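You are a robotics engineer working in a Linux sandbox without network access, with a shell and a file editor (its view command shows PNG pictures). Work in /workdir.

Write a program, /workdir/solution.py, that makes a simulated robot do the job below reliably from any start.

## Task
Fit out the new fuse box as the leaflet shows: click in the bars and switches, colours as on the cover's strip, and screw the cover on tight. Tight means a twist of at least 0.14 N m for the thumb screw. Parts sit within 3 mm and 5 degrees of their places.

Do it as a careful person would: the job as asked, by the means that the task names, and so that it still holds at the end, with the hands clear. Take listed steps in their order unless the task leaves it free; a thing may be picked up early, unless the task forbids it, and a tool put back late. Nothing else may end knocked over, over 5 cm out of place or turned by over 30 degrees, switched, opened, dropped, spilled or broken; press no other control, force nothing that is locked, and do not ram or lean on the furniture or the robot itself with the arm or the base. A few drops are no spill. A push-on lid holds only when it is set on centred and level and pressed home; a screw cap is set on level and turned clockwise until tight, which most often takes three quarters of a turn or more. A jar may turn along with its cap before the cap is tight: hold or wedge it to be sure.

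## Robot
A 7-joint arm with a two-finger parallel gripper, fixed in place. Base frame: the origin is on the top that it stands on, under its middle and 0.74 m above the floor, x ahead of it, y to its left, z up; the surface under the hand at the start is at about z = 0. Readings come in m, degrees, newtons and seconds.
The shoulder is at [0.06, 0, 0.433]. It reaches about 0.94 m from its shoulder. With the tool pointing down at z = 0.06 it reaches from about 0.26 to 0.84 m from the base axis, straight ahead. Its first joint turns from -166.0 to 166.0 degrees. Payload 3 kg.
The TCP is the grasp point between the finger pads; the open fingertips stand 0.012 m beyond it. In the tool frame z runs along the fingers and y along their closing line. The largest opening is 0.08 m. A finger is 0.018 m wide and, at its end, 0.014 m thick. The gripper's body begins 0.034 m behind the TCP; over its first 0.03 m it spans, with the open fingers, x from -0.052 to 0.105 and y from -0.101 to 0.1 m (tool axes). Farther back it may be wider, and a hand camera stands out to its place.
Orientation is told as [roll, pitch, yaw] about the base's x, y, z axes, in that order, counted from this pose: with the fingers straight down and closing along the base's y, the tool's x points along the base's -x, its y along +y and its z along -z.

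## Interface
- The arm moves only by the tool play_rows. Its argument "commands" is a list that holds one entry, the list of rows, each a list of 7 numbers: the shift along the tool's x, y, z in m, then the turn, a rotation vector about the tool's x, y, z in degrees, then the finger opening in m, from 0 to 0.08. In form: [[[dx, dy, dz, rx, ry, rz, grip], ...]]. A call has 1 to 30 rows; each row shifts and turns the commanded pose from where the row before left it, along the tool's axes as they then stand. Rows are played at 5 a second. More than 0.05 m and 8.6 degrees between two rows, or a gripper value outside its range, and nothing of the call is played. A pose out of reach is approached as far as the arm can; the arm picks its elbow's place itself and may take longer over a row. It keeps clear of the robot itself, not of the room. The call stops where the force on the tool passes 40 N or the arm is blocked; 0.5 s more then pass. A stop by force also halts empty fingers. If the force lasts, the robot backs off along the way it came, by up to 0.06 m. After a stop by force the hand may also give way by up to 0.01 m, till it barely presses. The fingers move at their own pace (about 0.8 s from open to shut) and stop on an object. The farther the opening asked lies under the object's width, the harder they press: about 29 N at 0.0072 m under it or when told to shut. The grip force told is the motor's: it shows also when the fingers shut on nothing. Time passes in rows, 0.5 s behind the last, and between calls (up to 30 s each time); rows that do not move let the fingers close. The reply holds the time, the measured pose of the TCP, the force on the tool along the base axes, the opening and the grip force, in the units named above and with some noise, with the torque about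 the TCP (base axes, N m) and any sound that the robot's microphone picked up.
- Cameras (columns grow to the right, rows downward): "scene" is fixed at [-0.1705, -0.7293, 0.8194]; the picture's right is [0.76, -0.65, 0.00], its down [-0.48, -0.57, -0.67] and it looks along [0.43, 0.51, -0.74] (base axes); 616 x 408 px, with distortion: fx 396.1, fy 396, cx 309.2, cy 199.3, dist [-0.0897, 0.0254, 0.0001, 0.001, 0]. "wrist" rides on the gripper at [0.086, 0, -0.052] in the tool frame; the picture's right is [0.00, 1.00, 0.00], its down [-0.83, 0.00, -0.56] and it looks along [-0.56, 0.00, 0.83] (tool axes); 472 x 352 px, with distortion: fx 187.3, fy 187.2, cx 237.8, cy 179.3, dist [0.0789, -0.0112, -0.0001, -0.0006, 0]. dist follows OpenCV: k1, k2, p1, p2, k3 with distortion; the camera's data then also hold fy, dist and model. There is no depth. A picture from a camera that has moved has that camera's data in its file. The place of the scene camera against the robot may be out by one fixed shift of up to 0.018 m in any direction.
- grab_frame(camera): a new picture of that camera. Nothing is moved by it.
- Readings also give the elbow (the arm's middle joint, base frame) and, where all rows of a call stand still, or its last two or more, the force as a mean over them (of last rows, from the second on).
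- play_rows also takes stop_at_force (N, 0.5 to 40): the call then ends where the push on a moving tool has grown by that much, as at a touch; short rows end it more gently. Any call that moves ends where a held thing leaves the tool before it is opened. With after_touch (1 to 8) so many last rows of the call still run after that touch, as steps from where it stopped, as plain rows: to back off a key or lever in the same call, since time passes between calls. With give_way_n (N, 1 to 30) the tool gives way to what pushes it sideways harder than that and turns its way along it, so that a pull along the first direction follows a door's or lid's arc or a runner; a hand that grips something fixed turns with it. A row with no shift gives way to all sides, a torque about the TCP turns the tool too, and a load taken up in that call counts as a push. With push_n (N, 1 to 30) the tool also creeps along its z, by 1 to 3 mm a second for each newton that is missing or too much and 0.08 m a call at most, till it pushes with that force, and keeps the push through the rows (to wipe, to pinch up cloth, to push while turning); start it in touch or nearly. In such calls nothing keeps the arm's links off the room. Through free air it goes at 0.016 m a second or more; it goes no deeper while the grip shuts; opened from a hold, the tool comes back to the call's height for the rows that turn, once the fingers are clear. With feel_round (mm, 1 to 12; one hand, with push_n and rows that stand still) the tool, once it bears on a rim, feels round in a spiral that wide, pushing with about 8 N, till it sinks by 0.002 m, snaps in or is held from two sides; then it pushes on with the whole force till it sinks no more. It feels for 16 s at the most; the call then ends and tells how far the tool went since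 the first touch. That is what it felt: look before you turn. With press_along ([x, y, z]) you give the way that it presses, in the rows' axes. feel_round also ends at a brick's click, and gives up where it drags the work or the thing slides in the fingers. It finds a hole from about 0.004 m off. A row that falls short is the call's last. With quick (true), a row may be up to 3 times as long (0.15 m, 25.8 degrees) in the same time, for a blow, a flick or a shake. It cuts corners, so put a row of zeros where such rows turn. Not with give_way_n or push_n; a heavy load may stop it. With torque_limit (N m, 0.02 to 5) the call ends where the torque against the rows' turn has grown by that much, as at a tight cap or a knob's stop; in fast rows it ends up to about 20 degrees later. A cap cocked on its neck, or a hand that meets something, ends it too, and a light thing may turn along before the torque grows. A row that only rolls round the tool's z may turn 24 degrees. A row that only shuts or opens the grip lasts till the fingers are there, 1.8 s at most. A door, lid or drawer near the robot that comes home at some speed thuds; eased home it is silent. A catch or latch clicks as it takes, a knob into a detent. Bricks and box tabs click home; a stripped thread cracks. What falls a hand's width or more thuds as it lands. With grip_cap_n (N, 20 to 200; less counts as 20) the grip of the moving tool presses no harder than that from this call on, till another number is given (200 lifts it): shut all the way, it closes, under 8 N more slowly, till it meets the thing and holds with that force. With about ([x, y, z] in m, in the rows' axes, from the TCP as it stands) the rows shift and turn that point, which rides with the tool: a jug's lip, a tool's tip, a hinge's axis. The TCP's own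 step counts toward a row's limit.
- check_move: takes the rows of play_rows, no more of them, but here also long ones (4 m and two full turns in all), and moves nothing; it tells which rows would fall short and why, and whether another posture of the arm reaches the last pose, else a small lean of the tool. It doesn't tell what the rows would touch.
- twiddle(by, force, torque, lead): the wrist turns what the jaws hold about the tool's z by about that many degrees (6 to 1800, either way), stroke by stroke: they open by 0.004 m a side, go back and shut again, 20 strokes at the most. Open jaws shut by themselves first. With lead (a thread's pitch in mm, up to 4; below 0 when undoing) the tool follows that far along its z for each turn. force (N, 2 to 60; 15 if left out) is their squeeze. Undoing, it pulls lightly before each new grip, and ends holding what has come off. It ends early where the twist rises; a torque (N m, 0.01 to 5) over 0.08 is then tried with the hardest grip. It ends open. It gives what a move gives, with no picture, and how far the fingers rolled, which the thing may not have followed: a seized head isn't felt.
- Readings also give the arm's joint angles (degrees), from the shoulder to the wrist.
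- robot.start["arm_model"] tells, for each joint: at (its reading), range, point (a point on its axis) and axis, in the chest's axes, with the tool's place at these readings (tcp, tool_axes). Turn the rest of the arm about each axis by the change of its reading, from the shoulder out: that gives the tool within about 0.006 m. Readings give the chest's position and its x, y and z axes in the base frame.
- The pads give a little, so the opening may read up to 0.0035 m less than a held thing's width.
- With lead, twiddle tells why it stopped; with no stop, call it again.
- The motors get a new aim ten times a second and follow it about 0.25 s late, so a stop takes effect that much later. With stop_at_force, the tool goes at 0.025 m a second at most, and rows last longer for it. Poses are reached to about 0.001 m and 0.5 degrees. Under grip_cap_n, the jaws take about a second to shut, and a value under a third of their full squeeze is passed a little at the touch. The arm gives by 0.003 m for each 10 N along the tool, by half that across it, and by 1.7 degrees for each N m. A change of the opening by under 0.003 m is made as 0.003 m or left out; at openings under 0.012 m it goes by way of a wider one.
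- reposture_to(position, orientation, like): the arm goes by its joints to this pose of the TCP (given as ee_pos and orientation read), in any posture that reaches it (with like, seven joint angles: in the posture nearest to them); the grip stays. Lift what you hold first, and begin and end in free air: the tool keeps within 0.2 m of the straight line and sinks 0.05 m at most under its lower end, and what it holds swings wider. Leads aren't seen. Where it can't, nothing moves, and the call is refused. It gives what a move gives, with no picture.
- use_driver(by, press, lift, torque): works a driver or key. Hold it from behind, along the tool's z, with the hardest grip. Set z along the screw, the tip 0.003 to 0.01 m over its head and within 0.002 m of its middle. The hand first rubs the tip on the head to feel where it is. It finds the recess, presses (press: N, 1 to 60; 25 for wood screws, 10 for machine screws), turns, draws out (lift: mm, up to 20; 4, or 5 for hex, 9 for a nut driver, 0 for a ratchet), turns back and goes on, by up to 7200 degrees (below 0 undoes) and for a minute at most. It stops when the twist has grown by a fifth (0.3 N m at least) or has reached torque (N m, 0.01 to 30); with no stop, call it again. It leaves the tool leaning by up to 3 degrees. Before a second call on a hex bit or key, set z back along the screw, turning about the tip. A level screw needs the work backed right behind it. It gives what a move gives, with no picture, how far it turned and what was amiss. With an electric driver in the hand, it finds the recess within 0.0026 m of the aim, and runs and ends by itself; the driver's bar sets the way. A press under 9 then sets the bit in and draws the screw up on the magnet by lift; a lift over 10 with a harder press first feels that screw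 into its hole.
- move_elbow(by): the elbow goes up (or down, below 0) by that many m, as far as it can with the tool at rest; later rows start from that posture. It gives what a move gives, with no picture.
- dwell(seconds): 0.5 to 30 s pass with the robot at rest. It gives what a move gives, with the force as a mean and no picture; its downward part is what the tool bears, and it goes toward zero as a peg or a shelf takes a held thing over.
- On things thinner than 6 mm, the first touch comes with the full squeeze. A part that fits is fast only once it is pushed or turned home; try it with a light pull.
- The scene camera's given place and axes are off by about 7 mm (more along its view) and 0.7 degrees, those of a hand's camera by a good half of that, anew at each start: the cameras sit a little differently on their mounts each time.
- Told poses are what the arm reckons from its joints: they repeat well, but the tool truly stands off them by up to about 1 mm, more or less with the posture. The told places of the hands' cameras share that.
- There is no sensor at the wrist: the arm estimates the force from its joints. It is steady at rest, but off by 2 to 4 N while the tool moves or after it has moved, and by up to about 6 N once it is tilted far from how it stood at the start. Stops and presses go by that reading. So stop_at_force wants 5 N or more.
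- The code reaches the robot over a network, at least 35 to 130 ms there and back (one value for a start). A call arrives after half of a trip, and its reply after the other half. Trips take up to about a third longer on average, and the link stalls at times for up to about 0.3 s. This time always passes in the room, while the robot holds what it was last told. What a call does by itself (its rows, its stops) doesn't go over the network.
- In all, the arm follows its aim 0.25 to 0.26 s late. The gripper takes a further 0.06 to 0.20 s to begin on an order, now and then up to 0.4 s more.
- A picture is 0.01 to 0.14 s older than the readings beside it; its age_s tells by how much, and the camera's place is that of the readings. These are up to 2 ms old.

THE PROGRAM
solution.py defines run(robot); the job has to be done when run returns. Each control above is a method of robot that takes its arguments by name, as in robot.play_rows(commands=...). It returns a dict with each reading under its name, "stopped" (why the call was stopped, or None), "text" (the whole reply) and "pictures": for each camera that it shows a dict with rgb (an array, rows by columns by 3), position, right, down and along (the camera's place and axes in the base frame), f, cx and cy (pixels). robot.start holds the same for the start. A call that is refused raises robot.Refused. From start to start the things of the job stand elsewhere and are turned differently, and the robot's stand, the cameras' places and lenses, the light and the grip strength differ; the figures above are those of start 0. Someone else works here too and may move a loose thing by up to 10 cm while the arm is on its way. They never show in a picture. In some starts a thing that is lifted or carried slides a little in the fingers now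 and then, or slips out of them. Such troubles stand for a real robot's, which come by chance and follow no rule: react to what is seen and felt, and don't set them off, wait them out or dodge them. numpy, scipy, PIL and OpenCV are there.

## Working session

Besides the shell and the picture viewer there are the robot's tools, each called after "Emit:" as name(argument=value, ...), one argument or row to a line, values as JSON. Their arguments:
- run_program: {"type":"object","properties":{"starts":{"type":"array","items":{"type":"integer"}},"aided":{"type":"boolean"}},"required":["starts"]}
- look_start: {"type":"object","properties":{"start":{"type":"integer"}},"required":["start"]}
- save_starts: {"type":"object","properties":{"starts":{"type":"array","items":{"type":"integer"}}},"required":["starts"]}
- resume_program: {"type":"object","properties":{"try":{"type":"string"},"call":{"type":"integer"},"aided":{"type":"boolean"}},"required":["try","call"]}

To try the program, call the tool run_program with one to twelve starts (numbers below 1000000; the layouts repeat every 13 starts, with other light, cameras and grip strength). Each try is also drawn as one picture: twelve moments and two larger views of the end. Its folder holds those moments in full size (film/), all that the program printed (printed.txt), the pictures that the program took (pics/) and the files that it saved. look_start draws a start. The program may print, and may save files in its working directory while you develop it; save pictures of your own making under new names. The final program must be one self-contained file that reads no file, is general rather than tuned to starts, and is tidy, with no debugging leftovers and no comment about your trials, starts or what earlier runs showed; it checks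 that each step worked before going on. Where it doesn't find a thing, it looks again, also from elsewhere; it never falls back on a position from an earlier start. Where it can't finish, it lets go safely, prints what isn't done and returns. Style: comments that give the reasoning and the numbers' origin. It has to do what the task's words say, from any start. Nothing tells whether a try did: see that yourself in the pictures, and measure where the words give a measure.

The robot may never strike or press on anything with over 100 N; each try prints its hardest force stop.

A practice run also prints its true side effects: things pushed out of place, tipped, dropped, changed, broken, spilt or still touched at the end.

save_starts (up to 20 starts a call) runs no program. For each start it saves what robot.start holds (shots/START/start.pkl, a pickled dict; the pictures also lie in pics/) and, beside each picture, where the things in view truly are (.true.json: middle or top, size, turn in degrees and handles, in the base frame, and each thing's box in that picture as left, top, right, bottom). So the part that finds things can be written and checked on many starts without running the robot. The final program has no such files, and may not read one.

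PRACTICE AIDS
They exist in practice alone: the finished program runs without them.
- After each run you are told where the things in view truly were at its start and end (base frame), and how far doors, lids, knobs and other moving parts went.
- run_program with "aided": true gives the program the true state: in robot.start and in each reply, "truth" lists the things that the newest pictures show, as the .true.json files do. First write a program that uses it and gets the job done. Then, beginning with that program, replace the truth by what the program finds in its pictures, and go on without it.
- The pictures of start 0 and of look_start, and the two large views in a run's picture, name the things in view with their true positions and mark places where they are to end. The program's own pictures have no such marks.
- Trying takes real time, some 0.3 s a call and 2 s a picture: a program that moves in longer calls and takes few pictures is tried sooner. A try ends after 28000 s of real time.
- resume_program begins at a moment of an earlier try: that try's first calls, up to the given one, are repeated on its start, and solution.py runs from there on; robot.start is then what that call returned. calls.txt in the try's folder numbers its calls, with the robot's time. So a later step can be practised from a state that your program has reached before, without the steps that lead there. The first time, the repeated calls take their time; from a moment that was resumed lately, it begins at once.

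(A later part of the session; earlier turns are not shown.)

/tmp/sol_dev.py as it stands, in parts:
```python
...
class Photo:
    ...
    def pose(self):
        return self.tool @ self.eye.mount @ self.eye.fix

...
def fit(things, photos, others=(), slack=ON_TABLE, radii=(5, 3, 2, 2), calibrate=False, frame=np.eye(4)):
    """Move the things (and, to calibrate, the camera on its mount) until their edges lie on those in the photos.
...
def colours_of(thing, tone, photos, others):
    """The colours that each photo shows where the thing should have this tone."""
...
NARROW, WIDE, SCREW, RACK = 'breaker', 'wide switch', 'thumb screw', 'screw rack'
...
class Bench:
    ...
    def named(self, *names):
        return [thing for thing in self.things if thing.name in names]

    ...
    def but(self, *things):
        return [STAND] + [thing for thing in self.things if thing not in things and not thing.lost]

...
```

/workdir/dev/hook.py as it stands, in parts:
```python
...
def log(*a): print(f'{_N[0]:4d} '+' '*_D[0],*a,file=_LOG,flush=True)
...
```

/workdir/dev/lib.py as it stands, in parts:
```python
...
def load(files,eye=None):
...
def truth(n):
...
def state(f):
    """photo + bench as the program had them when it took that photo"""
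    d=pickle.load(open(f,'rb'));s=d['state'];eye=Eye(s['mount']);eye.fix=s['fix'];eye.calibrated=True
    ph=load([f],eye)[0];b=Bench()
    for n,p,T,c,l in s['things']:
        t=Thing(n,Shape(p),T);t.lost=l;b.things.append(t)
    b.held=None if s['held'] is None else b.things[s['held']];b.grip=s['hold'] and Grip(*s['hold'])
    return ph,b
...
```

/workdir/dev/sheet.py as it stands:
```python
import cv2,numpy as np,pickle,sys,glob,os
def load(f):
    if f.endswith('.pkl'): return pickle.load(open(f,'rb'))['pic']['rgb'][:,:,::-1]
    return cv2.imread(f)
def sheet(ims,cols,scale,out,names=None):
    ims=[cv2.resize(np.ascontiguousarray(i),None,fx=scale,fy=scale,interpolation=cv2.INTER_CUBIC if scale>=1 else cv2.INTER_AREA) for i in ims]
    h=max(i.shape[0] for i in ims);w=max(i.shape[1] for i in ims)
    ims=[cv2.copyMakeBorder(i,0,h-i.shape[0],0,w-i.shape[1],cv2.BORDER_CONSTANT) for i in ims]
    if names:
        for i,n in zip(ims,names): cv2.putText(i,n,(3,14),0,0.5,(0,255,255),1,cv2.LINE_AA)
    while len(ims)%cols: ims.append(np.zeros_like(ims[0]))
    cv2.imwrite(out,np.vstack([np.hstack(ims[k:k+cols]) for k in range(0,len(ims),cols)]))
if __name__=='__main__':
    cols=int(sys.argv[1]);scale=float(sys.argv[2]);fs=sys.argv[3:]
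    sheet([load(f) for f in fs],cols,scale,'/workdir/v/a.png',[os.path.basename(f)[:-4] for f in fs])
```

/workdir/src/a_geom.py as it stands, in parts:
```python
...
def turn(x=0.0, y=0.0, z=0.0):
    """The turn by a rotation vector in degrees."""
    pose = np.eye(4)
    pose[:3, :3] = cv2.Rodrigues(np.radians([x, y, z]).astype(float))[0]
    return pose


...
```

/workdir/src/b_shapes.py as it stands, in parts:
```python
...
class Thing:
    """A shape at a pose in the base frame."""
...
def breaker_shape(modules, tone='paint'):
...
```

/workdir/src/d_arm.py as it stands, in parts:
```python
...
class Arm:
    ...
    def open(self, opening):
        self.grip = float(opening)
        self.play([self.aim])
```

View /workdir/runs/022_start15/film.png

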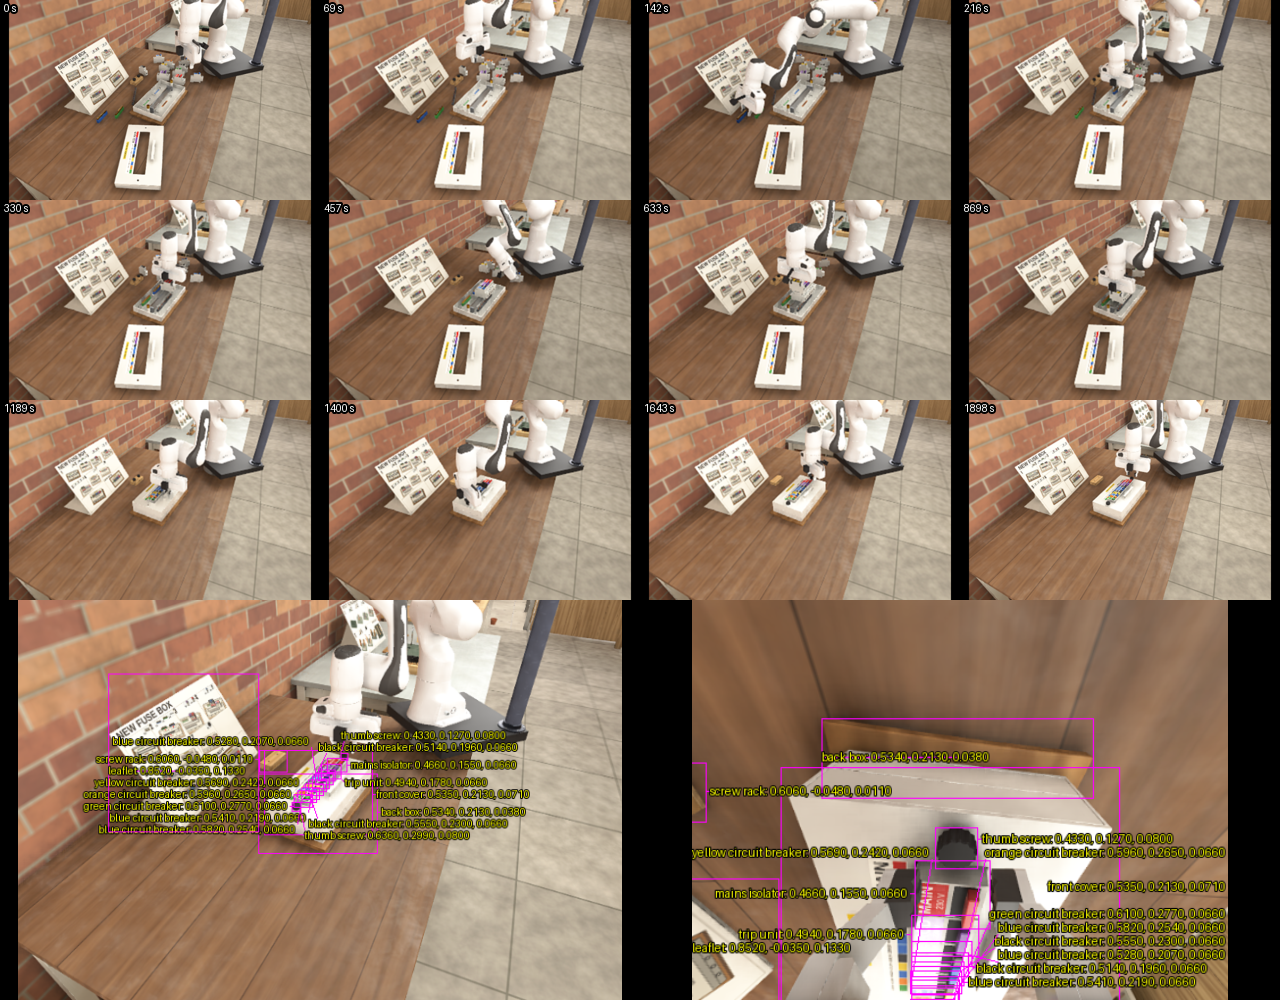

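```bash
cd /workdir; f=runs/022_start15/log.txt; grep -n "twiddle" $f | awk '{print $0}' | sed -E 's/.*\} +(\[[^]]*\]) F (\[[^]]*\]) w ([0-9.]*)(.*)orientation: (\[[^]]*\]).*ft_torque: (\[[^]]*\]).*the hardest at 42 N(.*)/\1 \2 \3 \4 \5 \6 \7/' | awk 'NR%3==1 || !/rolled: 60.0 \| strokes: 1$/' | cut -c1-330; grep -c twiddle $f; dev/lg 022_start15 400 | sed -n '/step 18/,$p' | grep -v twiddle
```

```text
[633.8 298.7 102. ] [-1.0, -0.5, -0.9] 32.5     [0.1, -0.3, 10.6] [0.11, -0.11, 0.09]  | fingers rolled: 60.0 | strokes: 1
[634.1 298.5 101.8] [0.4, -0.5, -2.1] 32.5     [0.3, -0.3, 10.7] [0.02, 0.0, -0.04]  | fingers rolled: 60.0 | strokes: 1
[634.  298.8 100.1] [-0.4, 0.3, 0.0] 32.5     [0.6, 0.0, 10.5] [-0.06, -0.1, 0.16]  | fingers rolled: 60.0 | strokes: 1
[634.4 299.2 101.2] [-0.8, -0.3, -1.2] 32.2     [0.3, -0.1, 10.5] [-0.15, -0.26, 0.09]  | fingers rolled: 60.0 | strokes: 1
[633.4 299.2 100.8] [-1.4, -0.2, -1.1] 32.2     [0.5, -0.2, 10.5] [0.05, -0.26, -0.03]  | fingers rolled: 60.0 | strokes: 1
[633.7 299.1  98.9] [-0.3, 0.5, -1.3] 32.2     [0.2, -0.1, 10.9] [-0.09, -0.09, -0.05]  | fingers rolled: 60.0 | strokes: 1
[633.6 299.2  99.3] [-2.0, 0.6, -1.6] 32.2     [0.3, -0.3, 10.3] [-0.01, -0.25, -0.08]  | fingers rolled: 60.0 | strokes: 1
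[634.4 298.9  98. ] [-2.7, -1.6, -1.3] 32.2     [0.2, 0.0, 10.4] [-0.01, -0.32, 0.05]  | fingers rolled: 60.0 | strokes: 1
[634.  299.3  98.4] [-0.2, -1.2, -2.3] 32.2     [0.3, 0.0, 10.5] [-0.06, -0.02, -0.06]  | fingers rolled: 60.0 | strokes: 1
[633.9 298.9  96.9] [-0.2, -1.1, -2.0] 32.2     [0.5, -0.2, 10.6] [0.0, -0.25, -0.01]  | fingers rolled: 60.0 | strokes: 1
[634.9 299.2  97. ] [-0.8, 0.9, -2.9] 32.2     [0.2, -0.2, 10.4] [-0.27, -0.22, -0.01]  | fingers rolled: 60.0 | strokes: 1
[633.2 298.9  96.2] [-0.5, -1.6, -2.5] 32.2     [0.2, -0.3, 10.7] [0.14, -0.06, -0.11]  | fingers rolled: 60.0 | strokes: 1
[636.  300.   95.1] [-2.5, -1.2, -1.7] 32.2  STOP the twist at the wrist rose to the torque asked for   [0.1, -0.5, 49.1] [-0.02, -0.23, -0.02]  | fingers rolled: 52.0 | strokes: 2
[431.5 126.8 102.2] [-2.1, -0.6, 0.0] 32.5     [0.2, 0.0, 10.3] [0.07, -0.37, 0.15]  | fingers rolled: 60.0 | strokes: 1
[431.8 127.1 101.8] [-0.3, 0.0, -2.1] 32.5     [0.1, 0.1, 10.3] [0.04, -0.2, 0.02]  | fingers rolled: 60.0 | strokes: 1
[431.4 126.8 101.3] [-2.1, -0.7, -0.7] 32.5     [0.1, 0.0, 9.9] [0.02, -0.26, -0.12]  | fingers rolled: 60.0 | strokes: 1
[430.9 126.9 101.7] [-1.5, -1.2, -3.0] 32.2     [0.2, -0.1, 10.4] [0.04, -0.16, 0.0]  | fingers rolled: 60.0 | strokes: 1
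[431.2 127.1 101. ] [0.3, -0.6, -3.1] 32.2     [0.2, 0.1, 10.1] [0.03, -0.18, -0.05]  | fingers rolled: 60.0 | strokes: 1
[431.4 127.   99.3] [-2.6, 0.0, -3.5] 32.2     [0.2, 0.1, 10.1] [0.08, -0.49, 0.04]  | fingers rolled: 60.0 | strokes: 1
[430.8 126.8  99.5] [-2.2, 1.0, -3.0] 32.0     [0.1, 0.1, 10.2] [-0.11, -0.36, 0.02]  | fingers rolled: 60.0 | strokes: 1
[431.9 127.2  98.8] [-1.0, -0.5, -1.2] 32.2     [0.0, -0.1, 10.4] [0.23, -0.18, 0.04]  | fingers rolled: 60.0 | strokes: 1
[431.5 126.9  98.1] [-0.2, 0.1, 0.0] 32.2     [-0.2, 0.0, 10.3] [-0.07, -0.08, 0.0]  | fingers rolled: 60.0 | strokes: 1
[431.  127.1  97.5] [-2.7, 0.7, -2.0] 32.2     [-0.2, 0.1, 10.4] [0.01, -0.37, 0.15]  | fingers rolled: 60.0 | strokes: 1
[431.1 126.7  97.1] [-2.2, 1.6, -2.6] 32.2     [0.2, 0.1, 10.3] [-0.26, -0.36, 0.18]  | fingers rolled: 60.0 | strokes: 1
[431.3 127.9  97.5] [-1.8, -1.6, -3.6] 32.2     [-0.1, 0.3, 10.2] [0.11, -0.34, 0.01]  | fingers rolled: 60.0 | strokes: 1
[432.3 126.6  95.6] [-1.4, -0.8, -1.9] 32.2  STOP the twist at the wrist rose to the torque asked for   [0.1, -0.2, 47.9] [0.01, -0.17, 0.07]  | fingers rolled: 51.0 | strokes: 2
72
 814 === step 18 clock 1548.5 cpu 211
 815 fit_screw 133.00
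 815 grasp thumb screw@[586.4 -63.8 8 0 0 41.6] 
 821 > {'saf': 9} [586.4 -64.8 40 ] F [-1.4, -0.7, -1.0] w 37.2 
 822 grip [-0.4 -0.2 32 0.1 0.2 0 ] w 20.3 q [-13.0, 44.1, 4.1, 123.2, -13.0, 13.3, -38.9]
 822 bring [133 0 78.3 0 0 -150 ] 0 5
 826 hold [(1.0, 15), (1.0, 15), (0.38, 29), (1.0, 15), (1.0, 16)] [-1.1 0.5 32.8 0.1 0.2 0 ]
 826 refresh box True [(0.94, 417)] moved [-1 -1 0 0 0 -0.3]
 828 > {'saf': 9} [433 125.6 116.1] F [-1.3, 0.0, 0.4] w 20.3 
 829 hold [(1.0, 21), (1.0, 21), (0.37, 35), (0.83, 24), (0.9, 20)] [-2 0.3 33.3 0.1 0.2 0 ]
 829 refresh box True [(0.95, 365)] moved [0.1 0 0 0 0 0 ]
 831 > {'push_n': 5, 'feel_round': 3} [432.3 125.7 102.1] F [-0.1, -1.2, -0.5] w 20.0 STOP it sank and bears again, or is held from two sides orientation: [0.1, 0.0, 70.2] | mean force: [-1.18, -0.74, 3.04] | ft_torque: [0.13, -0.09, 0.03] | joint angles: [7.7, 24.4, 4.9, 152.0, -27.1, 4.3, -31.1] | joints allow a turn about the tool's z of: [220.0, -210.0] | the tool went since the first touch: [
 831 tip [133 -0.9 68.7 -0.1 0.1 -150.3]
 908 END photos 115 cpu 215 clock 1898.0
```

```bash
cd /workdir; dev/lg 022_start15 200 | sed -n '/step 12/,/step 13/p' | grep -v "bring\|refresh box\|push_n': \(10\|18\|2}\)" | cut -c1-170| head -60;  dev/lg 022_start15 200 | sed -n '/ 536 put_down/,/step 13/p'| cut -c1-170
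```

```text
 335 === step 12 clock 586.3 cpu 129
 336 fit_switch [yellow,1,-45.00]
 336 grasp breaker@[390 -98.7 0 0 0 -143.6] 
 340 refresh breaker True [(0.76, 228), (0.79, 224)] moved [0.3 0 0 0 0 179.6]
 340 TROUBLE the breaker is not as it seemed
 341 fit_switch [yellow,1,-45.00]
 341 grasp breaker@[389.8 -98.9 0 0 0 36 ] 
 347 > {'saf': 9} [387.4 -100.5 58.5] F [-1.0, -2.3, 0.7] w 60.6 
 348 grip [-2.9 0.3 58.6 0.1 0 0 ] w 44.7 q [-19.8, 32.5, 9.8, 155.6, 34.3, -9.3, -81.3]
 353 hold [(0.55, 114), (0.5, 115), (0.18, 117), (0.51, 115), (0.64, 107)] [-3.9 0.1 59.2 0.1 0 0.1]
 355 > {'saf': 9} [574.2 246.3 112.5] F [1.0, -1.9, -0.1] w 44.7 
 356 hold [(0.5, 114), (0.38, 111), (0.32, 116), (0.46, 114), (0.54, 105)] [-4 0.1 59.2 0.2 0 0.3]
 357 > {'saf': 9} [573.8 246.8 99.4] F [-0.9, -0.3, 1.3] w 44.7 
 359 > {'saf': 9} [572.7 245.4 99.5] F [1.3, 0.8, 5.9] w 44.7 
 359 push_home [10,18,26]
 362 > {'push_n': 26} [574.7 244.9 98 ] F [-3.3, -4.6, 26.2] w 44.7 
 363 > {'push_n': 30} [575.5 244.4 96.9] F [-2.8, -5.3, 28.5] w 44.7 
 364 > {'push_n': 30} [575.5 244.4 96.9] F [-2.8, -5.2, 28.6] w 44.7 
 365 NO CLICK [-46.2 1 38 -0.1 0.4 -0.2]
 369 hold [(0.34, 110), (0.35, 114), (0.2, 116), (0.26, 110), (0.44, 114)] [-4 0.1 59.2 0.2 0 0.3]
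 371 > {'saf': 9} [572.8 246.8 111.3] F [-0.5, 0.1, -1.1] w 44.7 
 372 hold [(0.39, 111), (0.35, 110), (0.17, 110), (0.36, 111), (0.57, 99)] [-3.8 -0.3 59.1 0.2 5.1 0.2]
 373 > {'saf': 9} [572.5 246.7 98.8] F [-0.4, 0.3, -0.8] w 44.7 
 375 > {'saf': 9} [572.1 246 97.8] F [-1.6, -0.2, 2.2] w 44.7 
 375 push_home [10,18,26]
 378 > {'push_n': 26} [573.8 245.9 96.9] F [-5.0, -4.3, 27.0] w 44.7 
 379 > {'push_n': 30} [573.8 246 96.9] F [-4.3, -5.3, 29.1] w 44.7 
 380 > {'push_n': 30} [573.8 246 96.9] F [-4.3, -5.2, 29.2] w 44.7 
 381 NO CLICK [-45.5 -0.7 38.5 -0.1 -0.1 0.3]
 385 hold [(0.49, 114), (0.48, 114), (0.19, 108), (0.53, 116), (0.48, 100)] [-2.4 0.7 58.1 0.2 5.1 0.2]
 387 > {'saf': 9} [573.5 245.2 110.8] F [-0.5, 0.6, 0.4] w 44.7 
 388 hold [(0.41, 102), (0.2, 112), (0.27, 102), (0.42, 113), (0.44, 100)] [-2.6 0.3 58.2 0.2 5.1 0.3]
 389 > {'saf': 9} [573.5 245.6 97.7] F [-0.8, -0.5, 2.0] w 44.7 
 391 > {'saf': 9} [571.6 243.7 97.5] F [0.3, 1.4, 3.0] w 44.7 
 391 push_home [10,18,26]
 394 > {'push_n': 26} [572.7 243.2 97 ] F [-5.3, -6.6, 24.3] w 44.7 
 395 > {'push_n': 30} [572.8 243 96.6] F [-5.3, -5.8, 28.0] w 44.7 
 396 > {'push_n': 30} [572.9 243 96.6] F [-5.4, -6.1, 30.1] w 44.7 
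 397 NO CLICK [-44.7 0.3 39 0 0.3 -0.3]
 397 TROUBLE the yellow switch does not click in
 398 put_down breaker@[688.3 122.3 0 0 0 175.3]
 402 hold [(0.37, 147), (0.41, 144), (0.22, 158), (0.46, 148), (0.34, 143)] [-2.6 0.3 58.2 0.2 5.1 0.3]
 404 > {'saf': 9} [692.3 121.8 59.2] F [1.3, -0.3, 0.7] w 44.7 STOP touch
 406 fit_switch [yellow,1,-45.00]
 406 grasp breaker@[688.3 122.3 0 0 0 175.3] 
 410 refresh breaker True [(0.78, 232), (0.74, 223)] moved [-2.8 0.7 0 0 0 0.7]
 412 > {'saf': 9} [693.1 121.1 57.4] F [-1.5, 0.4, 0.7] w 60.6 
 413 grip [-2.2 0.1 57.5 -0.2 -0.2 179.9] w 44.7 q [33.6, 56.3, -23.3, 97.3, 35.8, 34.2, -6.6]
 417 hold [(0.53, 119), (0.52, 119), (0.25, 130), (0.5, 119), (0.56, 120)] [-1.3 -0.3 58.1 -0.2 -0.2 179.8]
 419 > {'saf': 9} [570.4 244.8 111.4] F [0.4, -1.0, -0.5] w 44.7 
 420 hold [(0.49, 95), (0.51, 95), (0.18, 116), (0.41, 95), (0.44, 97)] [-1 -0.7 58.3 -0.2 -0.3 179.8]
 421 > {'saf': 9} [569.9 244.3 98.4] F [0.7, -0.7, -0.2] w 44.7 
 423 > {'saf': 9} [569.3 243.2 98.3] F [1.9, 1.4, 2.3] w 44.7 
 423 push_home [10,18,26]
 426 > {'push_n': 26} [571.1 242.3 96.9] F [-3.0, -5.2, 24.9] w 44.7 
 427 > {'push_n': 30} [571.3 242.2 96.6] F [-2.7, -6.4, 27.7] w 44.7 
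 428 > {'push_n': 30} [571.3 242.3 96.6] F [-2.4, -6.6, 28.2] w 44.7 
 429 NO CLICK [-45.9 0.9 38.8 0 0.5 -0.2]
 433 hold [(0.5, 121), (0.31, 121), (0.25, 132), (0.51, 120), (0.56, 122)] [-1.5 0.2 57.6 0.1 0.3 -179.8]
 435 > {'saf': 9} [570.9 244.4 109.7] F [-2.1, -0.7, -1.6] w 44.7 
 536 put_down breaker@[687.6 331.4 0 0 0 -139.7]
 540 hold [(0.51, 148), (0.51, 148), (0.25, 166), (0.48, 149), (0.49, 150)] [-2.2 -0.1 57.5 -0.3 0.6 -179.6]
 542 > {'saf': 9} [689.8 332.1 57 ] F [-0.5, 0.3, 4.6] w 44.7 
 544 fit_switch [yellow,1,-45.00]
 544 grasp breaker@[687.6 331.4 0 0 0 -139.7] 
 548 refresh breaker True [(0.7, 204), (0.72, 189)] moved [0.6 0.8 0 0 0 -179.7]
 548 refresh box True [(0.76, 249), (0.38, 306), (0.3, 199), (0.29, 316), (0.3, 153)] moved [0.1 0.4 0 0 0 0.1]
 548 TROUBLE the breaker is not as it seemed
 549 fit_switch [yellow,1,-45.00]
 549 grasp breaker@[687.6 330.4 0 0 0 40.6] 
 553 refresh box True [(0.8, 286)] moved [0.1 -0.3 0 0 0 0 ]
 555 > {'saf': 9} [685 328.7 57 ] F [-0.4, -1.4, 1.2] w 60.6 
 556 grip [-2.9 0.1 57 0 -0.1 0.1] w 44.7 q [35.4, 61.4, -9.2, 80.9, 13.1, 38.7, -20.1]
 556 bring [-45 0 30.5 0 0 0 ] -2 23
 560 hold [(0.46, 112), (0.42, 110), (0.24, 115), (0.43, 112), (0.61, 114)] [-2.8 0.4 57.4 0 2.2 -0.3]
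 560 refresh box True [(0.9, 462)] moved [-0.8 -0.1 0 0 0 0 ]
 562 > {'saf': 9} [573.5 246 110.7] F [-2.2, 0.9, -1.3] w 44.7 
 563 hold [(0.56, 112), (0.57, 112), (0.26, 113), (0.42, 114), (0.56, 113)] [-2.1 0.4 57 0 2.2 -0.5]
 563 refresh box True [(0.83, 732)] moved [0 -0.2 0 0 0 -0.1]
 564 > {'saf': 9} [572.9 246 96.3] F [1.2, -0.1, -1.3] w 44.7 
 566 > {'saf': 9} [571.2 244.1 95.2] F [2.0, 2.0, 1.7] w 44.7 
 566 push_home [10,18,26]
 567 > {'push_n': 10} [571.3 244.1 92.7] F [1.1, 1.2, 8.2] w 44.7 
 568 > {'push_n': 18} [571.4 244.2 90.7] F [-0.5, -0.5, 17.1] w 44.7 
 569 > {'push_n': 26} [572 245.1 87.8] F [-3.5, 0.1, 25.4] w 44.7 HEARD snap 
 570 > {'push_n': 2} [571.4 244.8 88 ] F [4.4, 3.3, 1.6] w 44.7 
 570 clicked [-46.4 -0.5 30.7 0 0.5 -0.3]
 572 === step 13 clock 948.0 cpu 174
```

```bash
cd /workdir/dev; cat > t21.py <<'E'
from lib import *
import sys
rows=[]
for run in sys.argv[1:]:
  n=int(run.split('start')[1]);tr=[t for t in truth(n) if t.name in (NARROW,WIDE)]
  for f in sorted(glob.glob(f'/workdir/runs/{run}/p0*.pkl')):
    if 'state' not in pickle.load(open(f,'rb')): continue
    ph,b=state(f)
    if b.held: continue
    for t in b.named(NARROW,WIDE):
        u=min(tr,key=lambda u:np.linalg.norm(u.middle-t.middle))
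        if np.linalg.norm(u.middle-t.middle)>3 or t.lost or np.linalg.norm((t.middle-ph.tool[:3,3])[:2])>130: continue
        if u.pose[:3,0]@t.pose[:3,0]<0: t.pose=t.pose@turn(z=180)
        out=[]
        for tone in ('paint',u.colour):
            r=[]
            for flip in (0,180):
                m=Thing(t.name,breaker_shape(1+(t.name==WIDE),tone),t.pose@turn(z=flip))
                (s,),(c,)=fit([m],[ph],b.but(t),(5,5,.02,.02,.02,4),(8,5,3,2,2))
                d=colours_of(m,'dark',[ph],b.but(t)) if tone=='paint' else []
                r.append((s,c,np.median(np.concatenate(d).max(1)) if d else np.nan))
            out.append(r)
        if out[0][0][1]>30: rows.append((u.colour,out[0][0][0],out[0][0][0]-out[0][1][0],out[1][0][0],out[1][0][0]-out[1][1][0],out[0][0][2],out[0][1][2]))
for c in sorted({r[0] for r in rows}):
    a=np.array([r[1:] for r in rows if r[0]==c]);print(c,len(a))
    for nm,v in (('share',a[:,0]),('diff',a[:,1]),('own',a[:,2]),('owndiff',a[:,3]),('dark',a[:,4]),('logratio',np.log(a[:,5]/a[:,4]))): print('   ',nm,np.nanpercentile(v,[0,10,50,90,100]).round(2),np.isnan(v).sum())
E
export OMP_NUM_THREADS=1; (python t21.py 022_start15 021_start14 > /tmp/o1 2>&1 & python t21.py 022_start25 018_start12 > /tmp/o2 2>&1; wait); paste /tmp/o1 /tmp/o2 | column -t -s$'\t'
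```

```text
bash: column: command not found
```

```bash
paste /tmp/o1 /tmp/o2 | expand -t 55
```

```text
black 2                                                black 7
    share [0.94 0.94 0.95 0.95 0.95] 0                     share [0.59 0.61 0.85 0.93 0.95] 0
    diff [0.27 0.27 0.27 0.28 0.28] 0                      diff [0.15 0.17 0.21 0.25 0.29] 0
    own [0.95 0.95 0.95 0.96 0.96] 0                       own [0.83 0.86 0.93 0.94 0.95] 0
    owndiff [0.24 0.24 0.25 0.26 0.26] 0                   owndiff [0.17 0.18 0.25 0.32 0.35] 0
    dark [0.19 0.21 0.28 0.35 0.37] 0                      dark [0.23 0.25 0.27 0.42 0.47] 0
    logratio [-0.06  0.01  0.28  0.55  0.62] 0             logratio [-0.19 -0.06  0.27  0.44  0.47] 0
blue 6                                                 blue 11
    share [0.86 0.9  0.95 0.98 0.98] 0                     share [0.81 0.86 0.93 0.96 0.97] 0
    diff [0.12 0.17 0.26 0.33 0.36] 0                      diff [0.12 0.12 0.21 0.3  0.31] 0
    own [0.86 0.89 0.98 0.99 0.99] 0                       own [0.81 0.87 0.93 0.98 0.98] 0
    owndiff [0.11 0.18 0.27 0.37 0.4 ] 0                   owndiff [0.13 0.16 0.24 0.34 0.36] 0
    dark [0.23 0.25 0.27 0.28 0.28] 0                      dark [0.12 0.16 0.3  0.5  0.69] 1
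    logratio [1.22 1.24 1.29 1.37 1.43] 1                  logratio [0.29 0.99 1.21 1.57 1.82] 1
green 9                                                green 15
    share [0.72 0.72 0.85 0.92 0.92] 0                     share [0.71 0.73 0.88 0.92 0.92] 0
    diff [0.13 0.16 0.21 0.25 0.26] 0                      diff [0.06 0.14 0.24 0.34 0.39] 0
    own [0.81 0.81 0.92 0.96 0.96] 0                       own [0.78 0.85 0.94 0.96 0.97] 0
    owndiff [0.24 0.24 0.29 0.37 0.39] 0                   owndiff [0.17 0.18 0.29 0.42 0.48] 0
    dark [0.17 0.22 0.29 0.41 0.41] 0                      dark [0.1  0.19 0.27 0.45 0.49] 2
    logratio [0.7  0.94 1.06 1.18 1.32] 0                  logratio [0.63 0.71 1.08 1.38 1.59] 2
orange 6                                               orange 14
    share [0.74 0.78 0.92 0.94 0.95] 0                     share [0.68 0.74 0.82 0.91 0.97] 0
    diff [0.08 0.08 0.2  0.21 0.21] 0                      diff [-0.01  0.    0.1   0.22  0.23] 0
    own [0.92 0.93 0.97 0.98 0.98] 0                       own [0.76 0.87 0.94 0.99 1.  ] 0
    owndiff [0.19 0.22 0.26 0.28 0.28] 0                   owndiff [0.08 0.16 0.22 0.33 0.38] 0
    dark [0.21 0.21 0.21 0.28 0.3 ] 3                      dark [0.21 0.29 0.32 0.4  0.67] 1
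    logratio [1.25 1.31 1.56 1.58 1.59] 3                  logratio [0.51 1.   1.25 1.35 1.7 ] 1
purple 3                                               purple 6
    share [0.93 0.93 0.93 0.94 0.95] 0                     share [0.85 0.86 0.93 0.96 0.96] 0
    diff [0.15 0.16 0.21 0.29 0.31] 0                      diff [0.14 0.18 0.27 0.38 0.4 ] 0
    own [0.9  0.9  0.92 0.94 0.95] 0                       own [0.84 0.87 0.92 0.96 0.97] 0
    owndiff [0.16 0.18 0.25 0.28 0.29] 0                   owndiff [0.14 0.19 0.3  0.41 0.42] 0
    dark [0.27 0.28 0.32 0.33 0.33] 0                      dark [0.18 0.2  0.29 0.5  0.63] 0
    logratio [0.64 0.67 0.8  1.04 1.11] 0                  logratio [0.14 0.46 1.14 1.3  1.38] 0
red 2                                                  red 3
    share [0.89 0.89 0.92 0.95 0.96] 0                     share [0.82 0.83 0.89 0.89 0.9 ] 0
    diff [0.17 0.18 0.2  0.22 0.22] 0                      diff [0.04 0.06 0.17 0.18 0.19] 0
    own [0.96 0.97 0.97 0.98 0.98] 0                       own [0.93 0.94 0.97 0.98 0.98] 0
    owndiff [0.25 0.25 0.28 0.3  0.3 ] 0                   owndiff [0.23 0.25 0.33 0.34 0.34] 0
    dark [0.22 0.23 0.23 0.24 0.24] 0                      dark [0.35 0.35 0.35 0.38 0.38] 0
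    logratio [1.39 1.39 1.4  1.41 1.41] 0                  logratio [0.85 0.91 1.17 1.18 1.18] 0
yellow 4                                               yellow 8
    share [0.75 0.75 0.76 0.93 1.  ] 0                     share [0.62 0.64 0.67 0.81 0.85] 0
    diff [-0.02 -0.02  0.05  0.14  0.15] 0                 diff [-0.11 -0.1   0.07  0.09  0.11] 0
    own [0.95 0.96 0.97 0.99 1.  ] 0                       own [0.9  0.91 0.96 0.97 0.97] 0
    owndiff [0.12 0.17 0.27 0.37 0.41] 0                   owndiff [0.2  0.24 0.31 0.39 0.43] 0
    dark [0.23 0.24 0.25 0.28 0.29] 1                      dark [0.12 0.17 0.29 0.44 0.68] 0
    logratio [1.29 1.32 1.44 1.48 1.49] 1                  logratio [0.46 0.98 1.4  1.77 2.1 ] 0
```

```bash
cd /workdir; dev/lq 022_start25 200 | cut -c1-170 | grep -v "grip \[\|repostu\|=== step" | head -80
```

```text
 0 survey
 18 untwist
 37 untwist
 51 complete [box,cover,screw rack] [,,]
 88 fix [-0.2 -1.9 -6.1 -0.1 0.7 0.7] cpu 122
 89 read_cover
 98 ['green', 'orange', 'blue', 'yellow', 'black', 'blue', 'blue', 'black', 'purple', 'red']
 99 place_box
 99 merit 25 box@[344.7 247.5 0 0 0 3.7]
 100 fit_bar neutral bar
 100 untwist
 118 > {'push_n': 8, 'feel_round': 2} [400.1 311.1 43.7] F [0.7, -1.3, 11.3] w 11.2 orientation: [-0.5, -0.4, -176.8] | mean force: [0.23, 1.07, 8.38] | ft_torque: [-0.11
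 120 clicked [57.6 60.4 15.8 0.5 0.3 -1.2]
 123 fit_bar earth bar
 145 clicked [-62.1 59.1 16 -0.3 0.7 -0.4]
 148 fit_bar busbar
 148 set_aside busbar@[336 426 0 0 0 -14.4] [329.5 212.6 17.6 0 0 4.3] []
 155 put_down busbar@[336 396 0 0 0 4.3]
 155 untwist
 166 fit_bar busbar
 186 clicked [-18.7 -34 18.7 -0.3 -0.1 0 ]
 211 clicked [91.3 -0.5 30.5 -0.2 -0.4 -0.2]
 235 clicked [55 -0.4 30.6 0.1 -0.2 0.1]
 258 clicked [26.8 0 30.3 0 0.1 0 ]
 281 clicked [9.5 -0.2 30.1 0 -0.4 0.1]
 305 clicked [-8.6 0 30.2 0 0.1 0 ]
 329 clicked [-26.8 -0.1 30 -0.1 0 0 ]
 352 clicked [-45.3 0.1 31.2 0.2 -0.1 -0.1]
 355 set_aside breaker@[818.7 389.8 0 0 0 -19.1] [280.7 242.3 30.6 0 -0.1 3.8] []
 363 put_down breaker@[668.7 359.8 0 0 0 3.8]
 363 untwist
 371 > {'saf': 9} [663.1 359.6 64.3] F [-0.9, -0.6, -3.4] w 47.5 STOP the arm was blocked; the commanded pose is now the measured one 
 374 untwist
 380 refresh breaker True [(0.56, 202), (0.23, 200)] moved [-0.2 1.9 0 0 0 -15.4]
 380 TROUBLE the breaker is not as it seemed
 401 clicked [-63.6 0.4 30.1 0.1 0.4 0.6]
 424 clicked [-81.4 0.1 30 -0.1 0 0 ]
 427 untwist
 449 clicked [-99.9 0.4 29.8 0.3 0.2 0.1]
 452 fit_cover
 452 shift_cover cover@[-29.4 273.2 0 0 0 -5.4] [344.1 247.1 45.1 -0.1 0 3.8] [] [stand@[0 0 0 0 0 0.],box@[344.1 247 0.1 -0.1 0 3.8],leaflet@[221.2 497.3 0 60 -0.8 -1.3]
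 460 > {'saf': 30} [-316.9 311.8 33.2] F [-1.1, -0.2, -0.1] w 41.0 
 462 find_again cover@[-190 287.4 -1.6 -0.1 0.3 -5.4]
 474 TROUBLE the cover is nowhere to be seen
 475 find_again cover@[-190 287.4 -1.6 -0.1 0.3 -5.4]
 488 TROUBLE the cover is nowhere to be seen
 489 find_again cover@[-190 287.4 -1.6 -0.1 0.3 -5.4]
 502 TROUBLE the cover is nowhere to be seen
 503 find_again cover@[-190 287.4 -1.6 -0.1 0.3 -5.4]
 516 TROUBLE the cover is nowhere to be seen
 517 find_again cover@[-190 287.4 -1.6 -0.1 0.3 -5.4]
 530 TROUBLE the cover is nowhere to be seen
 531 find_again cover@[-190 287.4 -1.6 -0.1 0.3 -5.4]
 544 TROUBLE the cover is nowhere to be seen
 545 find_again cover@[-190 287.4 -1.6 -0.1 0.3 -5.4]
 558 TROUBLE the cover is nowhere to be seen
 559 find_again cover@[-190 287.4 -1.6 -0.1 0.3 -5.4]
 572 TROUBLE the cover is nowhere to be seen
 573 END photos 96 cpu 177 clock 941.2
```

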